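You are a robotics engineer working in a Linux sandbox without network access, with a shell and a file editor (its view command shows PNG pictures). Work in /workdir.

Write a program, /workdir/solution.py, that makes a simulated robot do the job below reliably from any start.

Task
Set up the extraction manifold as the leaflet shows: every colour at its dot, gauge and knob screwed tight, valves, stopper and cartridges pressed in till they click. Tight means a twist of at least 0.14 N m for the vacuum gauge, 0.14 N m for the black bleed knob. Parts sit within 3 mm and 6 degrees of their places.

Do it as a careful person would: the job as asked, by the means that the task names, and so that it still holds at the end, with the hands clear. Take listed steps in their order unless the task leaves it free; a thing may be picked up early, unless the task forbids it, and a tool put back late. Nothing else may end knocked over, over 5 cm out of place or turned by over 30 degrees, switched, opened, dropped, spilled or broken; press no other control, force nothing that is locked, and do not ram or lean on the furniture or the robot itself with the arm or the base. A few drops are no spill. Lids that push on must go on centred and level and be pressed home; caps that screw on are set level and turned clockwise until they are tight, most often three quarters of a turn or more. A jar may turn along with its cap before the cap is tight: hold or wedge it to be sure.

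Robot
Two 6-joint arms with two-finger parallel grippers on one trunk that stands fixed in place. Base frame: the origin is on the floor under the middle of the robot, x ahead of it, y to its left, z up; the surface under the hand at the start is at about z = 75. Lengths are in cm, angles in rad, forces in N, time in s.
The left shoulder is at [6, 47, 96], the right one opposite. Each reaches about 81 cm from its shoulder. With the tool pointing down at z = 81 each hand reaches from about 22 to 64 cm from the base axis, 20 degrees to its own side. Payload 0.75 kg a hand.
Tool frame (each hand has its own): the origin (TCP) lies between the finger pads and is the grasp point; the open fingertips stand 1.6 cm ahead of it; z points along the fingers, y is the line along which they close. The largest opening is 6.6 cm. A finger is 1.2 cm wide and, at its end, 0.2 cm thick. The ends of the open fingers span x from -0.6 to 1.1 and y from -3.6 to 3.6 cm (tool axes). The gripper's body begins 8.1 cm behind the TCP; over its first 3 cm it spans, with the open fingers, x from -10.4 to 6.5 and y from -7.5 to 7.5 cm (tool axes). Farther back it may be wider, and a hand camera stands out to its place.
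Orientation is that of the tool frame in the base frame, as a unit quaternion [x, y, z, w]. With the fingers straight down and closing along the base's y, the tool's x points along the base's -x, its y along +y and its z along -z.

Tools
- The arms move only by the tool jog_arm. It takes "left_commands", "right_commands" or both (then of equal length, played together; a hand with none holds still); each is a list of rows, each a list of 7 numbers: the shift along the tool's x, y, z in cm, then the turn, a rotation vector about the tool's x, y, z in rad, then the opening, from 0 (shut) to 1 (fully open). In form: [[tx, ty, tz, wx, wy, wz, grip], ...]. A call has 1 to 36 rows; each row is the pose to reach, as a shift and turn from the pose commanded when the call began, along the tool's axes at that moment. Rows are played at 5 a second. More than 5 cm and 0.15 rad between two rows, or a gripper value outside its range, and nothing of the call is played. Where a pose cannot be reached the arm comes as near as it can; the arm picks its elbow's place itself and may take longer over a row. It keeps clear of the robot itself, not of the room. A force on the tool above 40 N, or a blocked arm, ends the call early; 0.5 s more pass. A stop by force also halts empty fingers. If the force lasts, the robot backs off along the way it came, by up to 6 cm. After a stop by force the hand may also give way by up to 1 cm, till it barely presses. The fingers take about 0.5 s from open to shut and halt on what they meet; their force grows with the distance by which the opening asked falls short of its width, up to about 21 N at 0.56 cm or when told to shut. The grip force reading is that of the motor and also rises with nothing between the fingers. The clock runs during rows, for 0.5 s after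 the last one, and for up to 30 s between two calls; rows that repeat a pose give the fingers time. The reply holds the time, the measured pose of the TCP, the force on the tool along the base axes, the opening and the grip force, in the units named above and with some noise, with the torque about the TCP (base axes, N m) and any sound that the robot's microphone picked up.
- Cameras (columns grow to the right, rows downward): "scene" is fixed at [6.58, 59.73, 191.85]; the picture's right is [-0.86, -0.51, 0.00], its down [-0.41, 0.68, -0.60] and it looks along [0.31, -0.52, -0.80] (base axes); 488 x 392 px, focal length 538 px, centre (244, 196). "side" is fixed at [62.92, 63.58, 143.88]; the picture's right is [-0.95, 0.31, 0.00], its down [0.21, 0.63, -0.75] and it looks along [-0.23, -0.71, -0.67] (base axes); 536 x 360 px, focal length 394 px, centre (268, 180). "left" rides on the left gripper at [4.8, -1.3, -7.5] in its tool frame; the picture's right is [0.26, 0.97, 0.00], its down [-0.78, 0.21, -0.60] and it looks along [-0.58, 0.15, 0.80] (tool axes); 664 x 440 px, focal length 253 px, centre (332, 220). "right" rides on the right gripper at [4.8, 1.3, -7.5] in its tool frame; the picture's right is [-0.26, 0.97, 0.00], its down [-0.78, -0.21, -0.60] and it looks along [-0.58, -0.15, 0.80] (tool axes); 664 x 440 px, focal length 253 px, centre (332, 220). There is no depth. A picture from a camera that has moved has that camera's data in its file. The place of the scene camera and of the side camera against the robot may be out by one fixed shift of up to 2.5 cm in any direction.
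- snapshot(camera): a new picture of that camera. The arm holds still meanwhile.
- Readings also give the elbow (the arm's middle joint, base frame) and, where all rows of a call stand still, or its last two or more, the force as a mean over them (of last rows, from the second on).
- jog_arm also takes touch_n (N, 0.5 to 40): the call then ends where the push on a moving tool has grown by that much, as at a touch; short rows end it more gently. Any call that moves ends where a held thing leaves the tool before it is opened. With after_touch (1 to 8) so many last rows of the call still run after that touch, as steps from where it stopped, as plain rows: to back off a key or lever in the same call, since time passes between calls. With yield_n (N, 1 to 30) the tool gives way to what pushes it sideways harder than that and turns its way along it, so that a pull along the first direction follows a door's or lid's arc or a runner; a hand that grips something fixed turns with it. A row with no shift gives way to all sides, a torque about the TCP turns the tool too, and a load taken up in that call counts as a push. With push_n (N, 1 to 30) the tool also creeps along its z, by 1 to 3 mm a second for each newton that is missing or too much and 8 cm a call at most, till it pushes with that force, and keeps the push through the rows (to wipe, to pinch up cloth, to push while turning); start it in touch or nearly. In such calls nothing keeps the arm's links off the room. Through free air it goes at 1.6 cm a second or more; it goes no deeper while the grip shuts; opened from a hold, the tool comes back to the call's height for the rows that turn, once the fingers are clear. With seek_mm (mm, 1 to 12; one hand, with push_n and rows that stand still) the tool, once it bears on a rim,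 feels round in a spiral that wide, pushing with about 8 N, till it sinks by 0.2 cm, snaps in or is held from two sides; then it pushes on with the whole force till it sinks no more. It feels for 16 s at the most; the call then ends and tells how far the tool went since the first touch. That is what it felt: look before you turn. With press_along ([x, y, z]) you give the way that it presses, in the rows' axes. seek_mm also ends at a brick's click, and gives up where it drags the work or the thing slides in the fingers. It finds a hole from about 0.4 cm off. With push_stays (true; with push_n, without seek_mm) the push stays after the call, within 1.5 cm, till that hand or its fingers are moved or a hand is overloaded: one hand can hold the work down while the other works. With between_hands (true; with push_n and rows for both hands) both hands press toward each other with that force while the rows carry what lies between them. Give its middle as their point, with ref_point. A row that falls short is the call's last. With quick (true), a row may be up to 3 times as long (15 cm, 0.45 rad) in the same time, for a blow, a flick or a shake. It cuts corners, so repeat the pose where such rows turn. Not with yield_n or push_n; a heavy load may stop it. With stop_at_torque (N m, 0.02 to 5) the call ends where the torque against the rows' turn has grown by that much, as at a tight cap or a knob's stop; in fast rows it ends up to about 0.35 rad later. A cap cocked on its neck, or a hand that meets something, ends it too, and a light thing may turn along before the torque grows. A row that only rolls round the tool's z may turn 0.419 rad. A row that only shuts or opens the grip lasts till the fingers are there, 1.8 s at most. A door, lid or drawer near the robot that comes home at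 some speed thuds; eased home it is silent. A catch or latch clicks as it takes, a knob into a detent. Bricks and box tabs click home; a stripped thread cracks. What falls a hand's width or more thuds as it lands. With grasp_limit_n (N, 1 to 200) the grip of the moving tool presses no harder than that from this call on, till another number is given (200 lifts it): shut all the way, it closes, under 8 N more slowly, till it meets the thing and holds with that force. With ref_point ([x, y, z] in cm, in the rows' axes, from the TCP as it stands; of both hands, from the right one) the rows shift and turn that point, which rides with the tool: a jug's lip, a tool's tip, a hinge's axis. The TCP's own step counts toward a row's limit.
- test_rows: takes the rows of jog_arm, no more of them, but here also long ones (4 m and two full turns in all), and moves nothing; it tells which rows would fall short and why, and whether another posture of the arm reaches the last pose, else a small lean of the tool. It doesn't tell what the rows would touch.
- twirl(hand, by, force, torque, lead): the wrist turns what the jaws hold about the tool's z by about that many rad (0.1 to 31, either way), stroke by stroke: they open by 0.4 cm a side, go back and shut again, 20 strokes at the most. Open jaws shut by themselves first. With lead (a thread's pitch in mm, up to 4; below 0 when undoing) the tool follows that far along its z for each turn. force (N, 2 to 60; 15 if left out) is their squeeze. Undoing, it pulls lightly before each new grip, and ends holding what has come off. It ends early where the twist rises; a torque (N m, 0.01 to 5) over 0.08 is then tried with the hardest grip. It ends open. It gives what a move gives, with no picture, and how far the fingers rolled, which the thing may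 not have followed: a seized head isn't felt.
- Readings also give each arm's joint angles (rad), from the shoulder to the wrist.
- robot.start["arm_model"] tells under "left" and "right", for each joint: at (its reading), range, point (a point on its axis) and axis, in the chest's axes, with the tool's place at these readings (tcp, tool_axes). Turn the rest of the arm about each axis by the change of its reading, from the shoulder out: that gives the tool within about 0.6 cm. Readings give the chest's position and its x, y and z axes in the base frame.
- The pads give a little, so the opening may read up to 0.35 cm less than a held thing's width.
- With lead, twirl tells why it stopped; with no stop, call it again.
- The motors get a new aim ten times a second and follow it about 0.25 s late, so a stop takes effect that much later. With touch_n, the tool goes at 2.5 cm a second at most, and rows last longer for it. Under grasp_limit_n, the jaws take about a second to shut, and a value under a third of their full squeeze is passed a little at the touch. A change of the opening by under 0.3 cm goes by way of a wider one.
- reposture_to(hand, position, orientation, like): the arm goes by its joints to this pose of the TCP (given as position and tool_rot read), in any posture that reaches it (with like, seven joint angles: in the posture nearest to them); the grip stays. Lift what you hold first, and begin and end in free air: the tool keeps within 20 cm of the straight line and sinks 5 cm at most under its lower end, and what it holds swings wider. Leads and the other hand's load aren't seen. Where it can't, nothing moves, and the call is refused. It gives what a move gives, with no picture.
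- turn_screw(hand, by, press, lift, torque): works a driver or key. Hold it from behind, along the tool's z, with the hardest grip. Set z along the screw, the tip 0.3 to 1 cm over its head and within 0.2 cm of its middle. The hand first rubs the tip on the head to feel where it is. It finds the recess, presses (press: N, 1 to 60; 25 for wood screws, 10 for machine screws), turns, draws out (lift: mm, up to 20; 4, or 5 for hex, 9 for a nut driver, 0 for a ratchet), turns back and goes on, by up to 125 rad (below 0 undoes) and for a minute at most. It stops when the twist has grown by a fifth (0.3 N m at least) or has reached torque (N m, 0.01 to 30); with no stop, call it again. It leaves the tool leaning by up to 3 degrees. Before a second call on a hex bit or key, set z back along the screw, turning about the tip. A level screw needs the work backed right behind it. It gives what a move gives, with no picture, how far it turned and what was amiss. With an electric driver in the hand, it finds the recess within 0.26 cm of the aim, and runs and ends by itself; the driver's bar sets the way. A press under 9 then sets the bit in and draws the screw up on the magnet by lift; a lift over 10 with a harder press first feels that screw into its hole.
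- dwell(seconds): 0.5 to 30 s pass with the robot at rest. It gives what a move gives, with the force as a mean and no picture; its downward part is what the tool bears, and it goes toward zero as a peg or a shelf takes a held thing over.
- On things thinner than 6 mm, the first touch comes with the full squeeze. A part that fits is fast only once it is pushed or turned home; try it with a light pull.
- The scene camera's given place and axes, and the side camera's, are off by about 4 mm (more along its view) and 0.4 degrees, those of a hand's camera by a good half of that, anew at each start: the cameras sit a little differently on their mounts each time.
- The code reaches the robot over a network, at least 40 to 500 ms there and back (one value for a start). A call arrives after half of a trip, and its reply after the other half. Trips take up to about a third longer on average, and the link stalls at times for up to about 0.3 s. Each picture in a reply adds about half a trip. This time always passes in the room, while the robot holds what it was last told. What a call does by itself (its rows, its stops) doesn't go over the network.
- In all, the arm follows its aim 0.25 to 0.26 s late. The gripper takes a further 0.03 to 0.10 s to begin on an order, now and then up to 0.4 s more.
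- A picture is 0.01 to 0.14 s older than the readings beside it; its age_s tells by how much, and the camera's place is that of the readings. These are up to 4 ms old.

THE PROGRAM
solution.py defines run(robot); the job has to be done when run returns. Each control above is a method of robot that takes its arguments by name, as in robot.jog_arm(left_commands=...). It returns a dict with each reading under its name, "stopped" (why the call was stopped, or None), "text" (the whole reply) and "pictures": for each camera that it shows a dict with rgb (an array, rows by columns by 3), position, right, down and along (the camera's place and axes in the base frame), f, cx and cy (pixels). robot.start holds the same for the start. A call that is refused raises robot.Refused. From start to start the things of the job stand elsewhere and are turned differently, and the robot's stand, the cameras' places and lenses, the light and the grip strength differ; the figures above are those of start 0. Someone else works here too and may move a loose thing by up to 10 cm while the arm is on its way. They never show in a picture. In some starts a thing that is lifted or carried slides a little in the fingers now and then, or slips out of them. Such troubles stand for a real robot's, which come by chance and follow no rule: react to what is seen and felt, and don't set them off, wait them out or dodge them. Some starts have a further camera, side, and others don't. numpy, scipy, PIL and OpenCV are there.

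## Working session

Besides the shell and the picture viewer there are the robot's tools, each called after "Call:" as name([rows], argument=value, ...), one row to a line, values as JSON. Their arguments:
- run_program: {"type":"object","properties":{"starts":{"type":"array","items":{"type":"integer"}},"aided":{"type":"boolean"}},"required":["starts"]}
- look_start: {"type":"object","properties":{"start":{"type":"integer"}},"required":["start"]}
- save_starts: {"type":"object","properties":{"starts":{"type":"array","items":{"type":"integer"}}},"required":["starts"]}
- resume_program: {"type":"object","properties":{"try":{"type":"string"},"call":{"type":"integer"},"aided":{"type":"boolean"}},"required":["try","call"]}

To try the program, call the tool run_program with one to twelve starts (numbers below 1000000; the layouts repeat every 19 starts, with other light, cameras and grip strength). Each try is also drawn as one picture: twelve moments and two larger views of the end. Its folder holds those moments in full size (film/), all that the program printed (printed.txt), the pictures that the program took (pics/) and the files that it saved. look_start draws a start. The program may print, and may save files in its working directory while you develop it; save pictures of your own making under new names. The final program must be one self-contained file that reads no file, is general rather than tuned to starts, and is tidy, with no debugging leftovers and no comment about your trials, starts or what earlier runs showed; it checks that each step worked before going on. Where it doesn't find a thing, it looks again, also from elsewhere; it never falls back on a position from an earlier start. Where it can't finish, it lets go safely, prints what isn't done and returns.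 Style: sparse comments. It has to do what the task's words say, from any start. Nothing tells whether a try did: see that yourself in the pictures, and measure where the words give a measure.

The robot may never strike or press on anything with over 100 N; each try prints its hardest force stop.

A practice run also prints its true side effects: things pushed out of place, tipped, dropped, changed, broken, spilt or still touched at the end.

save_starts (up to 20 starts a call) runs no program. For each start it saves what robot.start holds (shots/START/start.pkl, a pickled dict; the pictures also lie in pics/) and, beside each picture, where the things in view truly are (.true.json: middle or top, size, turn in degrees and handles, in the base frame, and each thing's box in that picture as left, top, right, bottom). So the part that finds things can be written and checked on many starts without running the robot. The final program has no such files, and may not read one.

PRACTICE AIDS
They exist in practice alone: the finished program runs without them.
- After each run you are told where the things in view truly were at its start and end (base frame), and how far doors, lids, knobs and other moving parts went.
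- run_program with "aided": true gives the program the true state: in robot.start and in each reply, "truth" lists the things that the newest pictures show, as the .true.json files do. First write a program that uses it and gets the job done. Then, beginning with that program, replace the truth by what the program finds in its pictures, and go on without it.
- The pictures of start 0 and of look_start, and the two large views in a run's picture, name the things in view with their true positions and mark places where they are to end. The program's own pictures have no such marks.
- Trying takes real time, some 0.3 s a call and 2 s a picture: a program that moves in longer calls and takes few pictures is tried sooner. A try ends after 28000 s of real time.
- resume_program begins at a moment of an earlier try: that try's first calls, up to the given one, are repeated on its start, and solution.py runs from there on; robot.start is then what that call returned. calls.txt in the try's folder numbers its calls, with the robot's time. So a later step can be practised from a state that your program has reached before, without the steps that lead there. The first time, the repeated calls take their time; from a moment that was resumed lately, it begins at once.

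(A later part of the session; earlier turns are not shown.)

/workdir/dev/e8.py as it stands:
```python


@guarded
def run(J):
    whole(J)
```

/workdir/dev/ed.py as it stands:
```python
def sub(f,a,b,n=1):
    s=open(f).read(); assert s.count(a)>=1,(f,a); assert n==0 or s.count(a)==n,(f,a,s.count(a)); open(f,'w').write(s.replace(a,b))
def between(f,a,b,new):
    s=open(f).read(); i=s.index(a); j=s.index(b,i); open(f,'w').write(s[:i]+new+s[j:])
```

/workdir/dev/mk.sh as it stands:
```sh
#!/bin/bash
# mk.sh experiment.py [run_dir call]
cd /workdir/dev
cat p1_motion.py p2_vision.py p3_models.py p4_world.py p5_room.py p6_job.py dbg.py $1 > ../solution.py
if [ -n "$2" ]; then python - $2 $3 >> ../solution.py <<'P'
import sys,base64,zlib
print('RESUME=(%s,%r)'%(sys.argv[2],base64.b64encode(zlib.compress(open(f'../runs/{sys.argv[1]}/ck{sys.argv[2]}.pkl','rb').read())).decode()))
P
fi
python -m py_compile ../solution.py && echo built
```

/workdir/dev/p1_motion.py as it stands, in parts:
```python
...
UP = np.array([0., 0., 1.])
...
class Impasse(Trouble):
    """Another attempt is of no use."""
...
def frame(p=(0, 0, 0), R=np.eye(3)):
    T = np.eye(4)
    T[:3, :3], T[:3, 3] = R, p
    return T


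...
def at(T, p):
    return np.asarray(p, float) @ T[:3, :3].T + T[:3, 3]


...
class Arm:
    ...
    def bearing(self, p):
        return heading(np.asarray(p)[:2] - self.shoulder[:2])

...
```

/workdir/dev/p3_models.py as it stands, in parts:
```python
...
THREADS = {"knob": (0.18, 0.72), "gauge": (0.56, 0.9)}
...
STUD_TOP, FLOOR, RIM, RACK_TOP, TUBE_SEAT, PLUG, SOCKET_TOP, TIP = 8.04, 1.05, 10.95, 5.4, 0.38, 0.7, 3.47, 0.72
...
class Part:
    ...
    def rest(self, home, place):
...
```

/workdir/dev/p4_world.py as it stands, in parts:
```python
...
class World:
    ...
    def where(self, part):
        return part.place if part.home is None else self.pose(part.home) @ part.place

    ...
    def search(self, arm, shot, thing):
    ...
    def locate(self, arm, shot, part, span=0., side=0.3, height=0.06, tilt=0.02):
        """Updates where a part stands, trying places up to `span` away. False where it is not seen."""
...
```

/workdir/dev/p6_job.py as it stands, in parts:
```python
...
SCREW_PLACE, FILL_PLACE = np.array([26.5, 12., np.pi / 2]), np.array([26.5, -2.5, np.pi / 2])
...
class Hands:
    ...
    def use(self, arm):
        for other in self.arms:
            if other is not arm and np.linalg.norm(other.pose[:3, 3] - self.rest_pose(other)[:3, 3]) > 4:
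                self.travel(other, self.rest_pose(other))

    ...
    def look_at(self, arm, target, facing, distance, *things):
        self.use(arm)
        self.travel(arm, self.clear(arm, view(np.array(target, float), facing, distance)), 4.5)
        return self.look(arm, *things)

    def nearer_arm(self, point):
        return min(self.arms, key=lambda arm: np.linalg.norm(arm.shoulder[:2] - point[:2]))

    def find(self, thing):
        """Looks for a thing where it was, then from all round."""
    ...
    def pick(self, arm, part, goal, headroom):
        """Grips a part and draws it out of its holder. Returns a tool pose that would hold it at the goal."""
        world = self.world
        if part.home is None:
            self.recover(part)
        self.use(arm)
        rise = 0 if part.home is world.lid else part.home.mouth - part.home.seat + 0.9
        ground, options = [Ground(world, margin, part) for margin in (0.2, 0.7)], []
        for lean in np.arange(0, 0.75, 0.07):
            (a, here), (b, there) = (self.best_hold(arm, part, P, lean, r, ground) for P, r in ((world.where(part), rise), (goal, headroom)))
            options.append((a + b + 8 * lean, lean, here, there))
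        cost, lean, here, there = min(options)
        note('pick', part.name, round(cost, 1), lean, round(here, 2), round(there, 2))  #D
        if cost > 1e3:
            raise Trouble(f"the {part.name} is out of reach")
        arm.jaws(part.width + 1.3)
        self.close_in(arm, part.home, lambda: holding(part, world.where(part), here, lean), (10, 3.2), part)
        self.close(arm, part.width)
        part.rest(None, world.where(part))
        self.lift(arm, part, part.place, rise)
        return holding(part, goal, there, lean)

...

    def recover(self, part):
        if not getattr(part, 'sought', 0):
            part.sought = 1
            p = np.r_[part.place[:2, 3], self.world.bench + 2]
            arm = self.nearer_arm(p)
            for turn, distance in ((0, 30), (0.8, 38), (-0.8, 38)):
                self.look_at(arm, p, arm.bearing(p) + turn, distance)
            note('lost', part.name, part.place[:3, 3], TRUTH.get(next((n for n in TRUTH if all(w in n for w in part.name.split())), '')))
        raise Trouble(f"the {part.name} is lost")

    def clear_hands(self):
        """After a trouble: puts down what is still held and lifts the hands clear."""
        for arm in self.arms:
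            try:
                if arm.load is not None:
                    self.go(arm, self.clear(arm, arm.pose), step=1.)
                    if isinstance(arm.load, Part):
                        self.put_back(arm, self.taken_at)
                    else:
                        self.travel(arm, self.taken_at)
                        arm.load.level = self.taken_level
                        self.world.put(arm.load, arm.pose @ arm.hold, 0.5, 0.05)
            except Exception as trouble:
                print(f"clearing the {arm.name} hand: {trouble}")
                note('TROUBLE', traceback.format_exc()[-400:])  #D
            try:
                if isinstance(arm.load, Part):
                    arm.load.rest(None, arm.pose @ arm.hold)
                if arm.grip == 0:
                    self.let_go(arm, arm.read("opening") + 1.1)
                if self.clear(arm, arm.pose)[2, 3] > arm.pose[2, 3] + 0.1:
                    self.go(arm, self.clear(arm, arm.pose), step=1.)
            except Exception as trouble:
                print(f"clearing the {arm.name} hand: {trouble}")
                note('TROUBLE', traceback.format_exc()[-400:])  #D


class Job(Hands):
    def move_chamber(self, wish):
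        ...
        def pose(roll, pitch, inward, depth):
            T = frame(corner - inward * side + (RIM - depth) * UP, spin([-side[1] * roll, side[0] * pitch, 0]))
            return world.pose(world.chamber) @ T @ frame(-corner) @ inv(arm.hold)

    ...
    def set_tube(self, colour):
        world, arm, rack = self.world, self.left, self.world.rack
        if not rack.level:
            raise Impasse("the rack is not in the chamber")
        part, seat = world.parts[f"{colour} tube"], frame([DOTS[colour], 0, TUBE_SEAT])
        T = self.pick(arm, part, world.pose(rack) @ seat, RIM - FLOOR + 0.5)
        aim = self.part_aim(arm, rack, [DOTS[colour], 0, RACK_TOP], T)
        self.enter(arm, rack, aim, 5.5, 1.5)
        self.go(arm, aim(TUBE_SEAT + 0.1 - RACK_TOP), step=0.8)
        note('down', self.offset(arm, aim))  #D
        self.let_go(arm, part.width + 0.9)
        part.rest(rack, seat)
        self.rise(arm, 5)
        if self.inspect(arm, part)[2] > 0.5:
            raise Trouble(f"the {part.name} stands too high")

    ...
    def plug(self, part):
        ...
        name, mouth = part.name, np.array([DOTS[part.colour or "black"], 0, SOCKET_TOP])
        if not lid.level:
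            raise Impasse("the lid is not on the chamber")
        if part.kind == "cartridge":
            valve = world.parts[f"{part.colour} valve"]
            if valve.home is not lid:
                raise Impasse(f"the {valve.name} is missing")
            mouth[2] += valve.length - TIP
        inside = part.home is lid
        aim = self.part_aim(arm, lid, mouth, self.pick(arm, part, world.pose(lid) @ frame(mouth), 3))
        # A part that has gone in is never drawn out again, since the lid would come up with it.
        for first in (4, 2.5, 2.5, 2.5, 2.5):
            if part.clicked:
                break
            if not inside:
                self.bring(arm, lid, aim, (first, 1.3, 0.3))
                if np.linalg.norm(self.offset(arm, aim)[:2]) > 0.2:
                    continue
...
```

```bash
cd /workdir/dev; cat p4_world.py p5_room.py
```

```text
# ---------------------------------------------------------------- where things are

MODEL_NOISE = np.diag(np.repeat([0.03, 0.003], 3) ** 2)
HOLD_SPREADS = [0.14, 0.1, 0.1, 0.012, 0.03, 0.015], [0.45, 0.15, 0.45, 0.03, 0.15, 0.03]


class World:
    """One Kalman filter over the arms' errors, the bench's height and the places of the things."""

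    def __init__(self, link, arms):
        self.link, self.arms = link, arms
        self.chamber, self.rack, self.lid, self.stand = make_chamber(), make_rack(), make_lid(), make_stand()
        self.tubes = make_holder("tube holder", 5, 9.28, 3.3, 7.45, 0.4, 9.2)
        self.valves = make_holder("valve holder", 6, 11.2, 1.55, 2.7, 0.8, 4.)
        self.cartridges = make_holder("cartridge holder", 5, 9.28, 3.1, 5.3, 0.4, 7.1)
        self.things = [self.lid, self.rack, self.valves, self.cartridges, self.tubes, self.stand, self.chamber]
        self.parts = {}
        spread = np.r_[1., ERROR_SPREAD, ERROR_SPREAD, np.ones(3 * len(self.things))]
        self.x, self.P = np.r_[75., np.zeros(len(spread) - 1)], np.diag(spread ** 2)
        n = len(ERROR_SPREAD)
        self.index = {arm: 1 + k * n + np.arange(n) for k, arm in enumerate(arms)}
        self.index.update({thing: 1 + 2 * n + 3 * k + np.arange(3) for k, thing in enumerate(self.things)})
        self.last_joints = {arm: arm.joints for arm in arms}

    @property
    def bench(self):
        return self.x[0]

    def pose(self, thing, x=None):
        x = self.x if x is None else x
        a, b, yaw = x[self.index[thing]]
        return frame([a, b, x[0] + thing.level], rot_z(yaw))

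    def where(self, part):
        return part.place if part.home is None else self.pose(part.home) @ part.place

    def joined(self, thing):
        """The things that move with this one, uppermost first."""
        stack = [t for t in (self.lid, self.rack) if t.level and t.known] + [self.chamber]
        return stack if thing in stack else [thing]

    def put(self, thing, T, shift=1., turn=0.1):
        i = self.index[thing]
        self.x[i] = [*T[:2, 3], heading(T[:2, 0])]
        self.P[i, :] = self.P[:, i] = 0
        self.P[i, i] = np.square([shift, shift, turn])
        thing.known = True

    def loosen(self, thing, shift, turn):
        i = self.index[thing]
        self.P[i, i] += np.square([shift, shift, turn])

    def scenery(self, *without, blocks=False):
        """All known solids in the base frame, those in the hands too."""
        items = [(arm.load, arm.pose @ arm.hold) for arm in self.arms if arm.load is not None]
        for thing in self.things:
            if thing.known and thing not in without:
                items += [(thing, self.pose(thing))] + [(part, self.where(part)) for part in thing.parts]
        return [s for item, T in items if item not in without for s in placed(item.blocks if blocks else item.body, T)]

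    def snap(self, arm):
        shot = Shot(self.link.picture(arm.name))
        shot.hide_fingers(inv(arm.pose) @ arm.camera(shot.T), arm.read("opening"))
        kept = np.exp(-0.02 - np.linalg.norm((arm.joints - self.last_joints[arm]) * [1, 1, 1, 1, 1, 0.3]) / 0.4)
        self.last_joints[arm], i = arm.joints, self.index[arm][6:12]
        self.x[i] *= kept
        self.P[i, :] *= kept
        self.P[:, i] *= kept
        self.P[i, i] += (1 - kept ** 2) * ERROR_SPREAD[6:12] ** 2
        arm.errors = self.x[self.index[arm]]
        return shot

    def slopes(self, arm, shot, thing, pivot):
        """How the thing would seem to move before the camera with each value of the state."""
        C, T = arm.camera(shot.T), self.pose(thing)
        H = np.zeros((6, len(self.x)))
        for i in [0, *self.index[arm], *self.index[thing]]:
            x = self.x.copy()
            x[i] += 1e-4
            H[:, i] = nudge(T, C @ inv(arm.camera(shot.T, x[self.index[arm]])) @ self.pose(thing, x), pivot) * 1e4
        return H

    def match(self, arm, shot, thing, widest=30):
        T = self.pose(thing)
        pivot = at(T, [0, 0, thing.size[2] / 2])
        H = self.slopes(arm, shot, thing, pivot)
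        fit = Fit(shot, arm.camera(shot.T), thing.solids, T, 2 * (H @ self.P @ H.T + MODEL_NOISE), pivot,
                  self.scenery(thing), widest)
        fit.H = H
        return fit

    def absorb(self, arm, fit):
        soften = np.linalg.inv(np.eye(6) + fit.information @ (MODEL_NOISE + fit.H @ self.P @ fit.H.T))
        gain = self.P @ fit.H.T @ soften
        self.x = self.x + gain @ fit.pull
        self.P = self.P - gain @ fit.information @ fit.H @ self.P
        self.P = (self.P + self.P.T) / 2
        for each in self.arms:
            each.errors = self.x[self.index[each]]

    def sight(self, arm, shot, thing):
        """Updates a thing from a picture, searching the whole picture where it is not in its place."""
        if thing.known:
            if thing.loose:
                self.loosen(thing, 0.1, 0.01)
            fit = self.match(arm, shot, thing)
            thing.astray = fit.share < 0.33 and fit.expected > 55
            if fit.share > 0.55 and fit.count > 25:
                self.absorb(arm, fit)
                return True
            if not thing.loose:
                return False
        return self.search(arm, shot, thing)

    def search(self, arm, shot, thing):
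        before, best = (self.x.copy(), self.P.copy(), thing.known), None
        for T in guesses(shot, arm.camera(shot.T), thing.probes, self.bench + thing.level, thing is self.chamber):
            if any(o.known and not o.loose and o is not thing and (np.abs(at(inv(self.pose(o)), T[:3, 3])[:2]) <
                                                                   np.add(o.size[:2], 1)).all() for o in self.things):
                continue
            self.put(thing, T, 0.6, 0.04)
            if not thing.loose and not self.stock(arm, shot, thing):
                continue
            fit = self.match(arm, shot, thing, 12)
            if fit.share < 0.5 or fit.count < 40:
                continue
            marks = fit.good[np.array([s.mark for s in thing.solids])[fit.outline.owner]]
            whole = fit.share > 0.68 and (fit.count > 65 or thing is self.stand) and marks.sum() > max(8, 0.45 * len(marks))
            if (whole or marks.sum() > max(26, 0.8 * len(marks))) and (best is None or fit.count * fit.share > best[0]):
                best = fit.count * fit.share, fit, T, [(p, p.place) for p in thing.parts]
        self.x, self.P, thing.known = before
        if not thing.loose:
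            self.unstock(thing)
        if best is None:
            return False
        _, fit, T, parts = best
        self.put(thing, T, 3., 0.3)
        thing.astray = False
        for part, place in parts:
            part.rest(thing, place)
            self.parts[part.name] = part
        self.absorb(arm, fit)
        for other in self.joined(thing):
            if other is not thing and np.abs(at(inv(self.pose(other)) @ self.pose(thing), [8, 0, 0])[:2] - [8, 0]).max() > 1:
                self.put(other, self.pose(thing), 0.3, 0.03)
        return True

    def in_hand(self, arm, shot):
        """Updates how the load sits in the fingers, allowing for more slip where it does not fit."""
        T, C, others = arm.pose, arm.camera(shot.T), self.scenery(arm.load)
        axes = np.kron(np.eye(2), T[:3, :3])
        fits = [Fit(shot, C, arm.load.body, T @ arm.hold, axes @ np.diag(np.square(spread)) @ axes.T, at(T, [0.27, 0, 0.9]),
                    others, 45) for spread in HOLD_SPREADS]
        fit = fits[int(fits[1].count * fits[1].share > 1.4 * fits[0].count * fits[0].share)]
        note('in hand', fits.index(fit), round(fit.share, 2), round(fit.count), axes.T @ fit.x if fit.count else None)  #D
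        found = fit.share > 0.45 and fit.count > 7
        if found:
            arm.hold = inv(T) @ fit.T
        return found

    def locate(self, arm, shot, part, span=0., side=0.3, height=0.06, tilt=0.02):
        """Updates where a part stands, trying places up to `span` away. False where it is not seen."""
        T, C, others = self.where(part), arm.camera(shot.T), self.scenery(part)
        steps = np.linspace(-span, span, 2 * int(span) + 1)
        spread = np.diag(np.square([side, side, height, tilt, tilt, 0.001]))
        starts = [shifted(T, [x, y, 0]) for x in steps for y in steps]
        fit = max((Fit(shot, C, part.body, S, spread, S[:3, 3], others) for S in starts),
                  key=lambda fit: fit.count * fit.share)
        found = fit.share > 0.5 and fit.count > 7
        if found:
            part.place = part.place @ inv(T) @ fit.T
        note('locate', part.name, round(fit.share, 2), round(fit.count), part.place[:3, 3], part.place[:2, 2])  #D
        return found

    def unstock(self, thing):
        for part in list(thing.parts):
            part.rest(None, part.place)

    def stock(self, arm, shot, thing):
        """Reads which part stands in each place of a holder. False unless the set is complete."""
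        self.unstock(thing)
        if thing is self.stand:
            Part("gauge").rest(thing, frame([3.5, 0, thing.seat]))
            return True
        T, C = self.match(arm, shot, thing, 10).T, arm.camera(shot.T)
        names = list(DOTS)[:len(thing.slots)]
        votes = np.zeros((len(names), len(names)))
        for k, x in enumerate(thing.slots):
            middle = at(T, [x, 0, thing.band])
            ring = [middle + 0.7 * flat(heading(C[:2, 3] - middle[:2]) + a) + [0, 0, z] for a in (-0.7, 0, 0.7) for z in (-0.3, 0, 0.3)]
            uv = shot.pixels(C, np.array(ring))
            if shot.sees(uv).mean() < 0.6:
                return False
            votes[k] = [shot.sample(uv, shot.likeness(c)).mean() * (0.3 if c == "black" else 1) for c in names]
        slots, picks = linear_sum_assignment(-votes)
        for k, c in zip(slots, picks):
            kind = thing.name.split()[0]
            part = Part("stopper") if names[c] == "black" else Part(kind, names[c])
            part.rest(thing, frame([thing.slots[k], 0, thing.seat]))
        return votes[slots, picks].min() > -0.25


def guesses(shot, C, probes, level, two_ways=False, cell=0.4):
    """Likely level poses of a thing: where most of its probes fall on surfaces of their kind."""
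    xs, ys = np.arange(4, 92, cell), np.arange(-72, 60, cell)
    grid = np.stack(np.meshgrid(xs, ys, indexing="ij"), -1).reshape(-1, 2)
    maps = {}
    for _, _, z, kind, _ in probes:
        if (z, kind) not in maps:
            points = np.c_[grid, np.full(len(grid), level + z)]
            uv, to = shot.pixels(C, points), points - C[:3, 3]
            seen = shot.sees(uv) & (to @ C[:3, 2] > 3) & (np.linalg.norm(to, axis=1) < -2.2 * to[:, 2])
            image = (shot.sample(uv, shot.likeness(kind)) * seen - ~seen * 0.2).astype(np.float32).reshape(len(xs), len(ys))
            maps[z, kind] = cv2.GaussianBlur(cv2.dilate(image, np.ones((3, 3))), (0, 0), 0.8)
    edge = int(18 / cell)
    nx, ny = len(xs) - 2 * edge, len(ys) - 2 * edge
    turns = np.radians(np.arange(0, 360, 3))
    score = np.zeros((len(turns), nx, ny), np.float32)
    for k, turn in enumerate(turns):
        for x, y, z, kind, weight in probes:
            i, j = np.round(rot_z(turn)[:2, :2] @ [x, y] / cell).astype(int) + edge
            score[k] += weight * maps[z, kind][i:i + nx, j:j + ny]
    out, least = [], 0.2 * sum(p[4] for p in probes)
    while len(out) < 6 and score.max() > least:
        least = max(least, 0.6 * score.max())
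        k, i, j = np.unravel_index(score.argmax(), score.shape)
        out.append(frame([xs[i + edge], ys[j + edge], level], rot_z(turns[k])))
        score[np.arange(k - 5, k + 6) % len(turns), max(i - 5, 0):i + 6, max(j - 5, 0):j + 6] = -np.inf
    if two_ways and out:
        out.append(out[0] @ frame([0.8, 0, 0], rot_z(np.pi)))
    return out


# ---------------------------------------------------------------- room to move

PLATFORM, BACK, WRIST_REACH = 17.5, 72.5, 58.4


def shell(solids):
    """Points spread through the solids' boxes."""
    grids = [np.meshgrid(*[np.linspace(-h, h, int(h / 1.1) + 2) for h in s.half]) for s in solids]
    return np.vstack([at(s.T, np.stack(g, -1).reshape(-1, 3)) for s, g in zip(solids, grids)])


def hand_points(opening):
    """Points on the outside of the fingers and the underside of the gripper, in the tool frame."""
    points = [[x, y, -8.1] for x in np.linspace(-10.4, 6.5, 7) for y in np.linspace(-7.5, 7.5, 6)]
    for t in (0, 0.15, 0.3, 0.5, 0.75, 1):
        points += [[x, side * (opening / 2 + y), 1.7 - 7.7 * t] for side in (1, -1) for y in (0.9 * t, 0.2 + 2.9 * t)
                   for x in np.linspace(-0.2 - 2.9 * t, 0.8 + 1.6 * t, 3)]
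    return np.array(points)


class Ground:
    """A map of how high things stand, each grown sideways by a margin."""
    CELL, CORNER = 0.2, np.array([0., -70.])

    def __init__(self, world, margin, *without):
        self.top = np.full((450, 700), world.bench, np.float32)
        self.top[:int(PLATFORM / self.CELL)] += 8.5
        self.top[int(BACK / self.CELL):] += 6
        ring = np.array([flat(a)[:2] for a in np.arange(12) * np.pi / 6])
        blocks = []
        for s in world.scenery(*without, *(arm.load for arm in world.arms), blocks=True):
            outline = ring if s.round else np.array([[1, 1], [1, -1], [-1, -1], [-1, 1]])
            blocks.append(at(s.T, np.array([[*p, z] for p in outline for z in (1, -1)]) * s.half))
        for points in sorted(blocks, key=lambda p: p[:, 2].max()):
            cells = ((points[:, None, :2] + margin * ring).reshape(-1, 2) - self.CORNER) / self.CELL
            hull = cv2.convexHull(np.round(cells[:, ::-1] * 16).astype(np.int32))
            cv2.fillConvexPoly(self.top, hull, float(points[:, 2].max()), shift=4)

    def depth(self, points):
        """How far each point lies under the top of what stands there."""
        cells = np.round((points[..., :2] - self.CORNER) / self.CELL).astype(int)
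        return self.top[np.clip(cells[..., 0], 0, 449), np.clip(cells[..., 1], 0, 699)] - points[..., 2]


def carried(states, points, level):
    """Points of a level thing at each of the states (x, y, yaw)."""
    c, s = np.cos(states[..., 2:]), np.sin(states[..., 2:])
    x, y, z = np.asarray(points, float).T
    return np.stack([states[..., :1] + c * x - s * y, states[..., 1:2] + s * x + c * y, level + z + 0 * c], -1)


class Grip:
    """A way to take hold of a thing. `motion` is free, slide, or the point about which it then swings."""

    def __init__(self, arm, point, facing, lean, width, opening, motion="free"):
        self.arm, self.facing, self.lean, self.motion = arm, facing, lean, motion
        self.T, self.width, self.opening = pinch(np.array(point, float), facing, lean), width, opening
        self.points = at(self.T, hand_points(opening))

    def strain(self, states, level):
        """By how many cm the arm falls short at each state, and how awkward it is there."""
        wrist = carried(states, [at(self.T, [0, 0, -HAND])], level)[..., 0, :] - self.arm.shoulder
        roll = np.abs(wrap(states[..., 2] + self.facing - np.arctan2(wrist[..., 1], wrist[..., 0])))
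        far = np.linalg.norm(wrist, axis=-1)
        short = np.maximum(far - WRIST_REACH, 0) + np.maximum(24 - far, 0) + 10 * np.maximum(roll - (1.1 if self.lean else 2.7), 0)
        return short, roll + 6 * self.lean + np.maximum(far - WRIST_REACH + 2, 0)

    def ways(self, state, wish, rng, n=48):
        """Ways along which the thing might be dragged, as states."""
        t = np.linspace(0, 1, 13)[:, None]
        if self.motion not in ("free", "slide"):
            square = wrap(2 * (wish[2] - state[2])) / 2
            turn = np.r_[square, square - np.sign(square) * np.pi, rng.uniform(-1.3, 1.3, 10)][:, None, None] * t
            pivot = carried(state, [self.motion], 0)[0]
            around = np.concatenate([np.broadcast_to(pivot[:2], (*turn.shape[:2], 2)), state[2] + turn], -1)
            return np.concatenate([carried(around, [np.negative(self.motion)], 0)[..., 0, :2], state[2] + turn], -1)
        step = np.c_[rng.normal(0, 1, (n, 2)) * rng.uniform(2, 14, (n, 1)), rng.normal(0, 0.3, n) * (rng.random(n) < 0.6)]
        step[:6] = np.outer(rng.uniform(-14, 14, 6), flat(state[2]))
        step[6:24, :2] = (wish[:2] - state[:2]) * rng.uniform(0.1, 1, (18, 1)) + 0.3 * step[6:24, :2]
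        step[6, :2] = wish[:2] - state[:2]
        return state + step[:, None] * [1, 1, self.motion == "free"] * t


def plan_drag(world, thing, grips, wish, shortfall, seed):
    """The first grip of a cheap series of drags that brings the shortfall to nought, and its way."""
    hard, soft = Ground(world, 0.15, thing), Ground(world, 1.6, thing)
    body = shell(thing.blocks)
    body = body[np.argsort(body[:, 2], kind="stable")] + [0, 0, 0.2]
    body = body[np.unique(np.round(body[:, :2] / 1.2), axis=0, return_index=True)[1]]
    rng, level = np.random.default_rng(seed), world.bench + thing.level

    def rubbing(states, points):
        points = carried(states, points, level)
        return 10 * np.sqrt((hard.depth(points) > 0).sum(-1)) + np.sqrt((soft.depth(points) > 0).sum(-1))

    def effort(grip, states):
        short, awkward = grip.strain(states, level)
        return np.where(short > 0, 1e3, awkward + rubbing(states, grip.points))

    beam, best = [(0., 0., world.x[world.index[thing]], [])], None
    for _ in range(5):
        grown = []
        for _, cost, state, legs in beam:
            last = legs[-1][0] if legs else None
            usable = [g for g in grips if g.strain(state, level)[0] == 0]
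            for grip in sorted(usable, key=lambda g: effort(g, state) - 100 * (g is last))[:3 if legs and len(usable) > 30 else 12]:
                ways = grip.ways(state, wish, rng)
                step, rub = np.abs(ways[:, -1] - state), rubbing(ways, body)
                length = np.hypot(step[:, 0], step[:, 1]) + 10 * step[:, 2]
                costs = cost + (2 if grip is last else 12) + effort(grip, ways).max(1) * (0.5 if grip is last else 1) + \
                    length * (0.15 + 0.1 * rub.mean(1)) + np.maximum(rub.max(1) - rub[:, 0], 0) + rub[:, -1]
                if grip.motion == "slide":
                    arm_of_pull = np.sin(np.arctan2(*(ways[:, -1] - state)[:, 1::-1].T) - state[2] - heading(grip.T[:2, 3]))
                    costs += np.minimum(length, 5) * np.maximum(np.abs(arm_of_pull) * np.hypot(*grip.T[:2, 3]) - 1.8, 0)
                short = shortfall(ways[:, -1])
                ranks = costs + 2.5 * short + 10 * (short > 0)
                for k in np.argsort(ranks)[:4]:
                    node = (ranks[k], costs[k], ways[k, -1], legs + [(grip, ways[k])])
                    if short[k] > 0:
                        grown.append(node)
                    elif best is None or node[0] < best[0]:
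                        best = node
        spots = {}
        for node in sorted(grown, key=lambda node: node[0]):
            if node[1] < (best[0] - 5 if best else 500):
                spots.setdefault(tuple(np.round(node[2] / [4, 4, 0.4])), node)
        beam = list(spots.values())[:24]
    if best is None or best[0] > 500:
        raise Trouble(f"there is no way to drag the {thing.name}")
    grip, way = best[3][0][0], []
    plan_drag.best = best  #D
    for other, states in best[3]:
        if other is not grip:
            break
        way += list(states[1:])
    return grip, way
```

```bash
cd /workdir/dev; sed -n 385,475p p6_job.py; cat ed.py; cat nt.sh; ls ../runs | tail -20; ls ../runs/027_start116
```

```text
            grips += [Grip(arm, [x, side * 4.59, z], flip, 0, 0.6, 3., "slide") for x in (-6, 0, 6)]
            grips += [Grip(arm, [side * 10.97, 0, z], flip + np.pi / 2, 0, 0.6, 3., motion) for motion in ("slide", (-side * 9.8, 0, 0))]

        def shortfall(states):
            off = states - wish
            return np.maximum(np.hypot(off[..., 0], off[..., 1]) - 0.3, 0) + 15 * np.maximum(np.abs(wrap(2 * off[..., 2])) - 0.3, 0)

        self.drag(chamber, grips, wish, shortfall, 1.8)

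    def find_knob(self):
        world, arm = self.world, self.left
        knob = world.parts["knob"] = Part("knob")
        knob.rest(world.stand, frame([-3.5, 0, world.stand.seat]))
        sightings = 0
        for turn in (0.9, -0.9, 0.3, -0.3):
            p = at(world.where(knob), [0, 0, 2])
            self.look_at(arm, p, arm.bearing(p) + turn, 22, world.stand)
            sightings += world.locate(arm, self.shot, knob, 2.)
            if sightings == 2:
                break
        if not sightings:
            knob.rest(None, world.where(knob))

    def start_thread(self, arm, part, stud):
        world, chamber, depth = self.world, self.world.chamber, THREADS[part.kind][0]
        T = self.pick(arm, part, world.pose(chamber) @ frame(stud), 1.)
        T = frame(T[:3, 3], rot_z(arm.bearing(T[:3, 3]) + 1.1 - heading(-T[:2, 0])) @ T[:3, :3])
        aim = self.part_aim(arm, chamber, stud, T)
        for first in (6, 2.5, 2.5, 2.5, 2.5, 2.5):
            self.bring(arm, chamber, aim, (first, 1.5, 0.3))
            if np.linalg.norm(self.offset(arm, aim)[:2]) > 0.22:
                continue
            self.go(arm, aim(-depth), step=0.3)
            self.check(arm, arm.lean_on(3))
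            note('set on', self.offset(arm, aim))  #D
            pivot = at(world.pose(chamber), stud)
            turning = [nudged(aim(-depth), np.r_[0, 0, 0, 0, 0, -a], pivot) for a in np.arange(22) * 0.11]
            arm.relax()
            self.check(arm, arm.press(turning[0], 3, turning[1:]))
            self.review(arm, chamber)
            off = self.offset(arm, aim)
            note('started', off)  #D
            if -depth - 0.35 < off[2] < -0.45 * depth and np.linalg.norm(off[:2]) < 0.5:
                part.rest(chamber, frame(stud - depth * UP))
                return self.let_go(arm, part.width + 1.1)
            arm.relax()
            self.go(arm, *turning[::-1], nudged(turning[0], np.r_[0, 0, 0, 0, 0, 0.4], pivot))
        raise Trouble(f"the {part.name} does not take its thread")

    def regrip(self, arm, part, stud):
        """Rolls the open hand back and centres it on the part."""
        world = self.world
        if arm.roll(-2.6, stop_at_torque=0.2):
            self.rise(arm, 4)
            arm.roll(-2.6)
        world.loosen(world.chamber, 0.25, 0.02)
        self.look(arm, world.chamber)
        if not world.locate(arm, self.shot, part, 0, 0.2, 0.3):
            self.rise(arm, 4)
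            self.inspect(arm, part)
        p = at(world.where(part), [0, 0, part.grasp + 0.05])
        part.place = frame([*stud[:2], part.place[2, 3]])
        T = pinch(p, arm.bearing(p) + 2.6, 0, 0)
        note('stroke', part.place[2, 3] - stud[2], nudge(T, arm.pose, p))  #D
        if np.linalg.norm(arm.pose[:2, 3] - T[:2, 3]) > 1.5:
            self.travel(arm, shifted(T, 3 * UP))
        if np.abs(nudge(T, arm.pose, p) * [1, 1, 0.6, 5, 5, 0]).max() > 0.15:
            self.go(arm, shifted(T, 0.6 * UP), T, step=0.5)

    def screw(self, name):
        world, arm, chamber = self.world, self.left, self.world.chamber
        part, stud = world.parts[name], np.array([PORTS[name], 0, STUD_TOP])
        if part.home is not chamber:
            self.move_chamber(SCREW_PLACE)
            self.start_thread(arm, part, stud)
        else:
            p = at(world.where(part), [0, 0, part.grasp + 4])
            self.travel(arm, pinch(p, arm.bearing(p) + 2.6, 0, 0))
        for _ in range(12):
            self.regrip(arm, part, stud)
            arm.jaws(0, limit=40 / part.width)
            if arm.roll(2.6, 0.25, stop_at_torque=0.08) and self.tighten(arm):
                break
            self.let_go(arm, part.width + 1.5)
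        else:
            raise Trouble(f"the {name} does not get tight")
        self.let_go(arm, part.width + 1.1)
        self.rise(arm, 5)
        self.inspect(arm, part)
        note('screwed', part.place[2, 3] - stud[2])  #D
        part.place = frame([*stud[:2], part.place[2, 3]])
def sub(f,a,b,n=1):
    s=open(f).read(); assert s.count(a)>=1,(f,a); assert n==0 or s.count(a)==n,(f,a,s.count(a)); open(f,'w').write(s.replace(a,b))
def between(f,a,b,new):
    s=open(f).read(); i=s.index(a); j=s.index(b,i); open(f,'w').write(s[:i]+new+s[j:])
#!/bin/bash
# nt.sh run [exclude regex] [include regex]
cat /workdir/runs/$1/notes.txt | grep -Ev ">> [a-z_]+ stops so far[^|]*$" | grep -Ev "${2:-XXXX}" | grep -E "${3:-.}" | sed -E 's/ +/ /g; s/\[ /[/g; s/ \]/]/g; s/([[ -])0\./\1./g' | cut -c1-${W:-220}
025_start110
025_start111
025_start112
025_start113
025_start114
025_start115
025_start117
026_start115
027_start106
027_start107
027_start109
027_start111
027_start113
027_start115
027_start116
027_start118
027_start119
027_start120
027_start121
027_start123
calls.txt
ck110.pkl
ck174.pkl
ck215.pkl
ck228.pkl
ck249.pkl
ck269.pkl
ck292.pkl
ck312.pkl
ck335.pkl
ck365.pkl
ck37.pkl
ck380.pkl
ck402.pkl
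ck41.pkl
ck426.pkl
ck453.pkl
ck476.pkl
ck498.pkl
ck524.pkl
ck552.pkl
ck573.pkl
ck594.pkl
ck620.pkl
ck646.pkl
data.pkl
film
film.png
notes.txt
pics
printed.txt
solution.py
```

```bash
cd /workdir/dev; python - <<'P'
from ed import *
f='p6_job.py'
between(f,"    def recover(self, part):","    def clear_hands(self):",'''    def recover(self, part, thing, seat):
        """Looks whether a lost part stands where it was to go, or in its holder."""
        world = self.world
        for home, place in ((thing, seat), part.slot) * (part.home is None):
            self.find(home)
            part.rest(home, frame(place))
            p = at(world.where(part), [0, 0, part.grasp])
            arm = self.nearer_arm(p)
            for turn in (0.5, -0.5):
                self.look_at(arm, p, arm.bearing(p) + turn, 20, home)
                if not world.locate(arm, self.shot, part, 0, 0.2, 0.4, 0.05):
                    break
            else:
                return
            part.rest(None, world.where(part))
        if part.home is None:
            raise Impasse(f"the {part.name} is lost")

''')
sub(f,'''        if part.home is None:
            self.recover(part)
        self.use(arm)
''','''        self.use(arm)
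''')
sub(f,'''        if part.home is not chamber:
            self.move_chamber(SCREW_PLACE)''','''        self.recover(part, chamber, stud - THREADS[name][0] * UP)
        if part.home is not chamber:
            self.move_chamber(SCREW_PLACE)''')
sub(f,'''        T = self.pick(arm, part, world.pose(rack) @ seat, RIM - FLOOR + 0.5)''','''        self.recover(part, rack, seat[:3, 3])
        T = self.pick(arm, part, world.pose(rack) @ seat, RIM - FLOOR + 0.5)''')
sub(f,'''        inside = part.home is lid
''','''        self.recover(part, lid, mouth - TIP * UP)
        inside = part.home is lid
''')
P
./mk.sh e8.py; ./nt.sh 027_start116 "look|locate" | head -70
```

```text
built
0/0 ## 0 finding the things
28/12 mount [.1 .1 .04] [.05 .12 .14]
37/16 mount [.03 .04 -.26] [.07 .13 .16]
37/16 == checkpoint 37 finding the things t=85.1
37/16 ## 1 finding the knob
41/18 == checkpoint 41 finding the knob t=95.2
41/18 ## 2 screwing on the knob
41/18 drag chamber right [-10.97 -.27 10.55] 4.71 0 (9.8, 0, 0) [41.44 -17.84 -1.91] [37.89 -17.29 -1.54] 41.38 2
48/20 at [.25 .01 -.18]
49/20 close .6 .58 33.0
51/20 dragged [-.17 .03 -.31] .58
54/21 drag chamber right [10.97 .27 10.55] 1.57 0 slide [36.69 -14.86 -1.53] [26.5 12. -1.53] 24.95 1
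61/23 at [-.13 -.1 .1]
62/23 close .6 .58 32.9
65/23 dragged [.9 -.6 -.06] .58
69/24 pick knob .0 .0 -.71 -.74
75/26 at [-.07 -.13 -.03]
76/26 close 2.8 2.63 32.7
78/27 in hand 1 .17 3 [-.5 .07 -.28 . .02 .]
80/28 in hand 0 .08 2 [-.12 -. -.03 -. . .]
82/29 in hand 0 .07 2 [-.02 .03 . . . .]
83/29 miss [-.03 -.22 .48] [-. -. -.]
85/29 set on [-.13 -.07 .02]
88/30 in hand 1 .08 2 [.09 .01 .05 . . -.]
88/30 started [.15 -.09 .05]
92/30 >> jog_arm stopped in row 5 (left hand): the torque grew by the amount asked; the commanded pose is now the measured one
99/32 resync [-.08 -.21 .03 -. -. -.]
103/34 TROUBLE screwing on the knob the knob is not in its place
110/37 lost knob [28.1 27.14 82.85] None
110/37 TROUBLE screwing on the knob the knob is lost
110/37 TROUBLE screwing on the knob the knob is lost
110/37 TROUBLE screwing on the knob the knob is lost
110/37 == checkpoint 110 screwing on the knob t=214.9
110/37 ## 3 screwing on the gauge
110/37 pick gauge .6 .07 -.66 -1.17
116/39 at [-.1 .14 -.7]
119/40 at [-.18 .03 .11]
120/40 close 4.2 4.05 32.9
122/41 in hand 0 .9 29 [.02 -.08 .02 -. .01 .]
124/42 in hand 0 .92 33 [-.04 .03 .01 -. -. -.]
126/43 in hand 0 .86 30 [.04 -.04 .06 -. -. .]
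127/43 miss [-.04 -.04 .19] [-. -. .01]
129/43 set on [-.29 .2 -1.39]
132/44 in hand 0 .9 33 [-.07 .1 -.03 . . -.]
132/44 started [-.14 .17 -1.14]
143/48 TROUBLE screwing on the gauge the gauge is not in its place
143/48 drag chamber left [-10.97 .27 10.55] 1.57 0 (9.8, 0, 0) [26.4 13.32 -1.79] [24.99 13.54 -1.65] 26.15 2
149/50 at [-.11 .09 .09]
150/50 close .6 .58 33.1
152/50 dragged [.23 .29 -.11] .58
155/51 drag chamber left [-5.73 -4.59 10.55] 0 0 slide [25.33 13.63 -1.66] [26.5 12. -1.66] 12.94 1
161/53 at [.02 .08 .28]
162/53 close .6 .58 33.0
164/53 dragged [-.56 .77 .02] .58
174/57 lost gauge [22.67 -2.75 82.56] None
174/57 TROUBLE screwing on the gauge the gauge is lost
174/57 TROUBLE screwing on the gauge the gauge is lost
174/57 TROUBLE screwing on the gauge the gauge is lost
174/57 == checkpoint 174 screwing on the gauge t=316.9
174/57 ## 4 setting the rack in
177/58 drag chamber left [-10.97 .27 10.55] 1.57 0 slide [25.96 11.46 -1.66] [26.5 -2.5 -1.66] 15.26 1
183/60 at [-.12 -.08 .03]
184/60 close .6 .58 33.0
186/60 dragged [.31 .54 -.16] .58
192/62 drag rack right [10.1 -.01 8.24] 1.57 .3 free [65.7 -24. -1.55] [57.22 -26.35 -1.11] 16.25 1
198/64 at [-.03 -.03 -.34]
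199/64 close .4 .34 32.6
201/64 dragged [-.08 -.09 -.48] .34
204/65 lift rack right 3.14 [32.26 34.72 .] [34.69 41.32 2.33]
212/68 at [-.07 -.1 -.07]
```

```bash
cd /workdir/runs; python - <<'P'
import glob,re,collections,numpy as np
S=collections.defaultdict(list)
for d in sorted(glob.glob('027_*')):
    kind=None
    for l in open(d+'/notes.txt'):
        m=re.search(r'## \d+ (.*)',l)
        if m: kind=next((k for k in 'knob gauge rack tube lid valve stopper cartridge'.split() if k in m.group(1)),None)
        m=re.search(r'in hand (\d) ([\d.]+) (\d+)',l)
        if m: S[kind].append((int(m.group(1)),float(m.group(2)),int(m.group(3)),d[-3:]))
for k,v in S.items():
    a=np.array([x[:3] for x in v]); bad=[x for x in v if not(x[1]>.45 and x[2]>7)]
    print(k,len(v),'share pct',np.percentile(a[:,1],[1,5,50]).round(2),'count',np.percentile(a[:,2],[1,5,50]),'wide',int(a[:,0].sum()),'bad',bad[:8])
P
```

```text
knob 48 share pct [0.07 0.11 0.94] count [ 2.    2.35 23.  ] wide 2 bad [(1, 0.17, 3, '116'), (0, 0.08, 2, '116'), (0, 0.07, 2, '116'), (1, 0.08, 2, '116')]
gauge 48 share pct [0.76 0.8  0.9 ] count [25.47 27.35 31.5 ] wide 2 bad []
rack 36 share pct [0.7  0.72 0.79] count [166.4  174.25 193.  ] wide 0 bad []
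tube 182 share pct [0.49 0.62 0.88] count [ 5.81  9.   22.  ] wide 19 bad [(0, 0.5, 5, '106'), (0, 0.51, 6, '113'), (1, 0.58, 7, '113'), (0, 0.57, 6, '115'), (0, 0.45, 5, '118'), (0, 0.63, 6, '120'), (0, 0.38, 6, '123')]
lid 38 share pct [0.67 0.67 0.74] count [81.11 83.85 99.  ] wide 2 bad []
valve 194 share pct [0.55 0.61 0.74] count [16. 20. 27.] wide 10 bad []
stopper 40 share pct [0.56 0.65 0.93] count [ 4.    4.95 13.  ] wide 0 bad [(0, 0.52, 4, '106'), (0, 0.81, 7, '107'), (0, 0.81, 6, '111'), (0, 0.92, 7, '116'), (0, 0.63, 4, '120'), (0, 0.65, 5, '121'), (0, 0.76, 6, '123')]
cartridge 204 share pct [0.68 0.71 0.8 ] count [43. 44. 50.] wide 11 bad []
```

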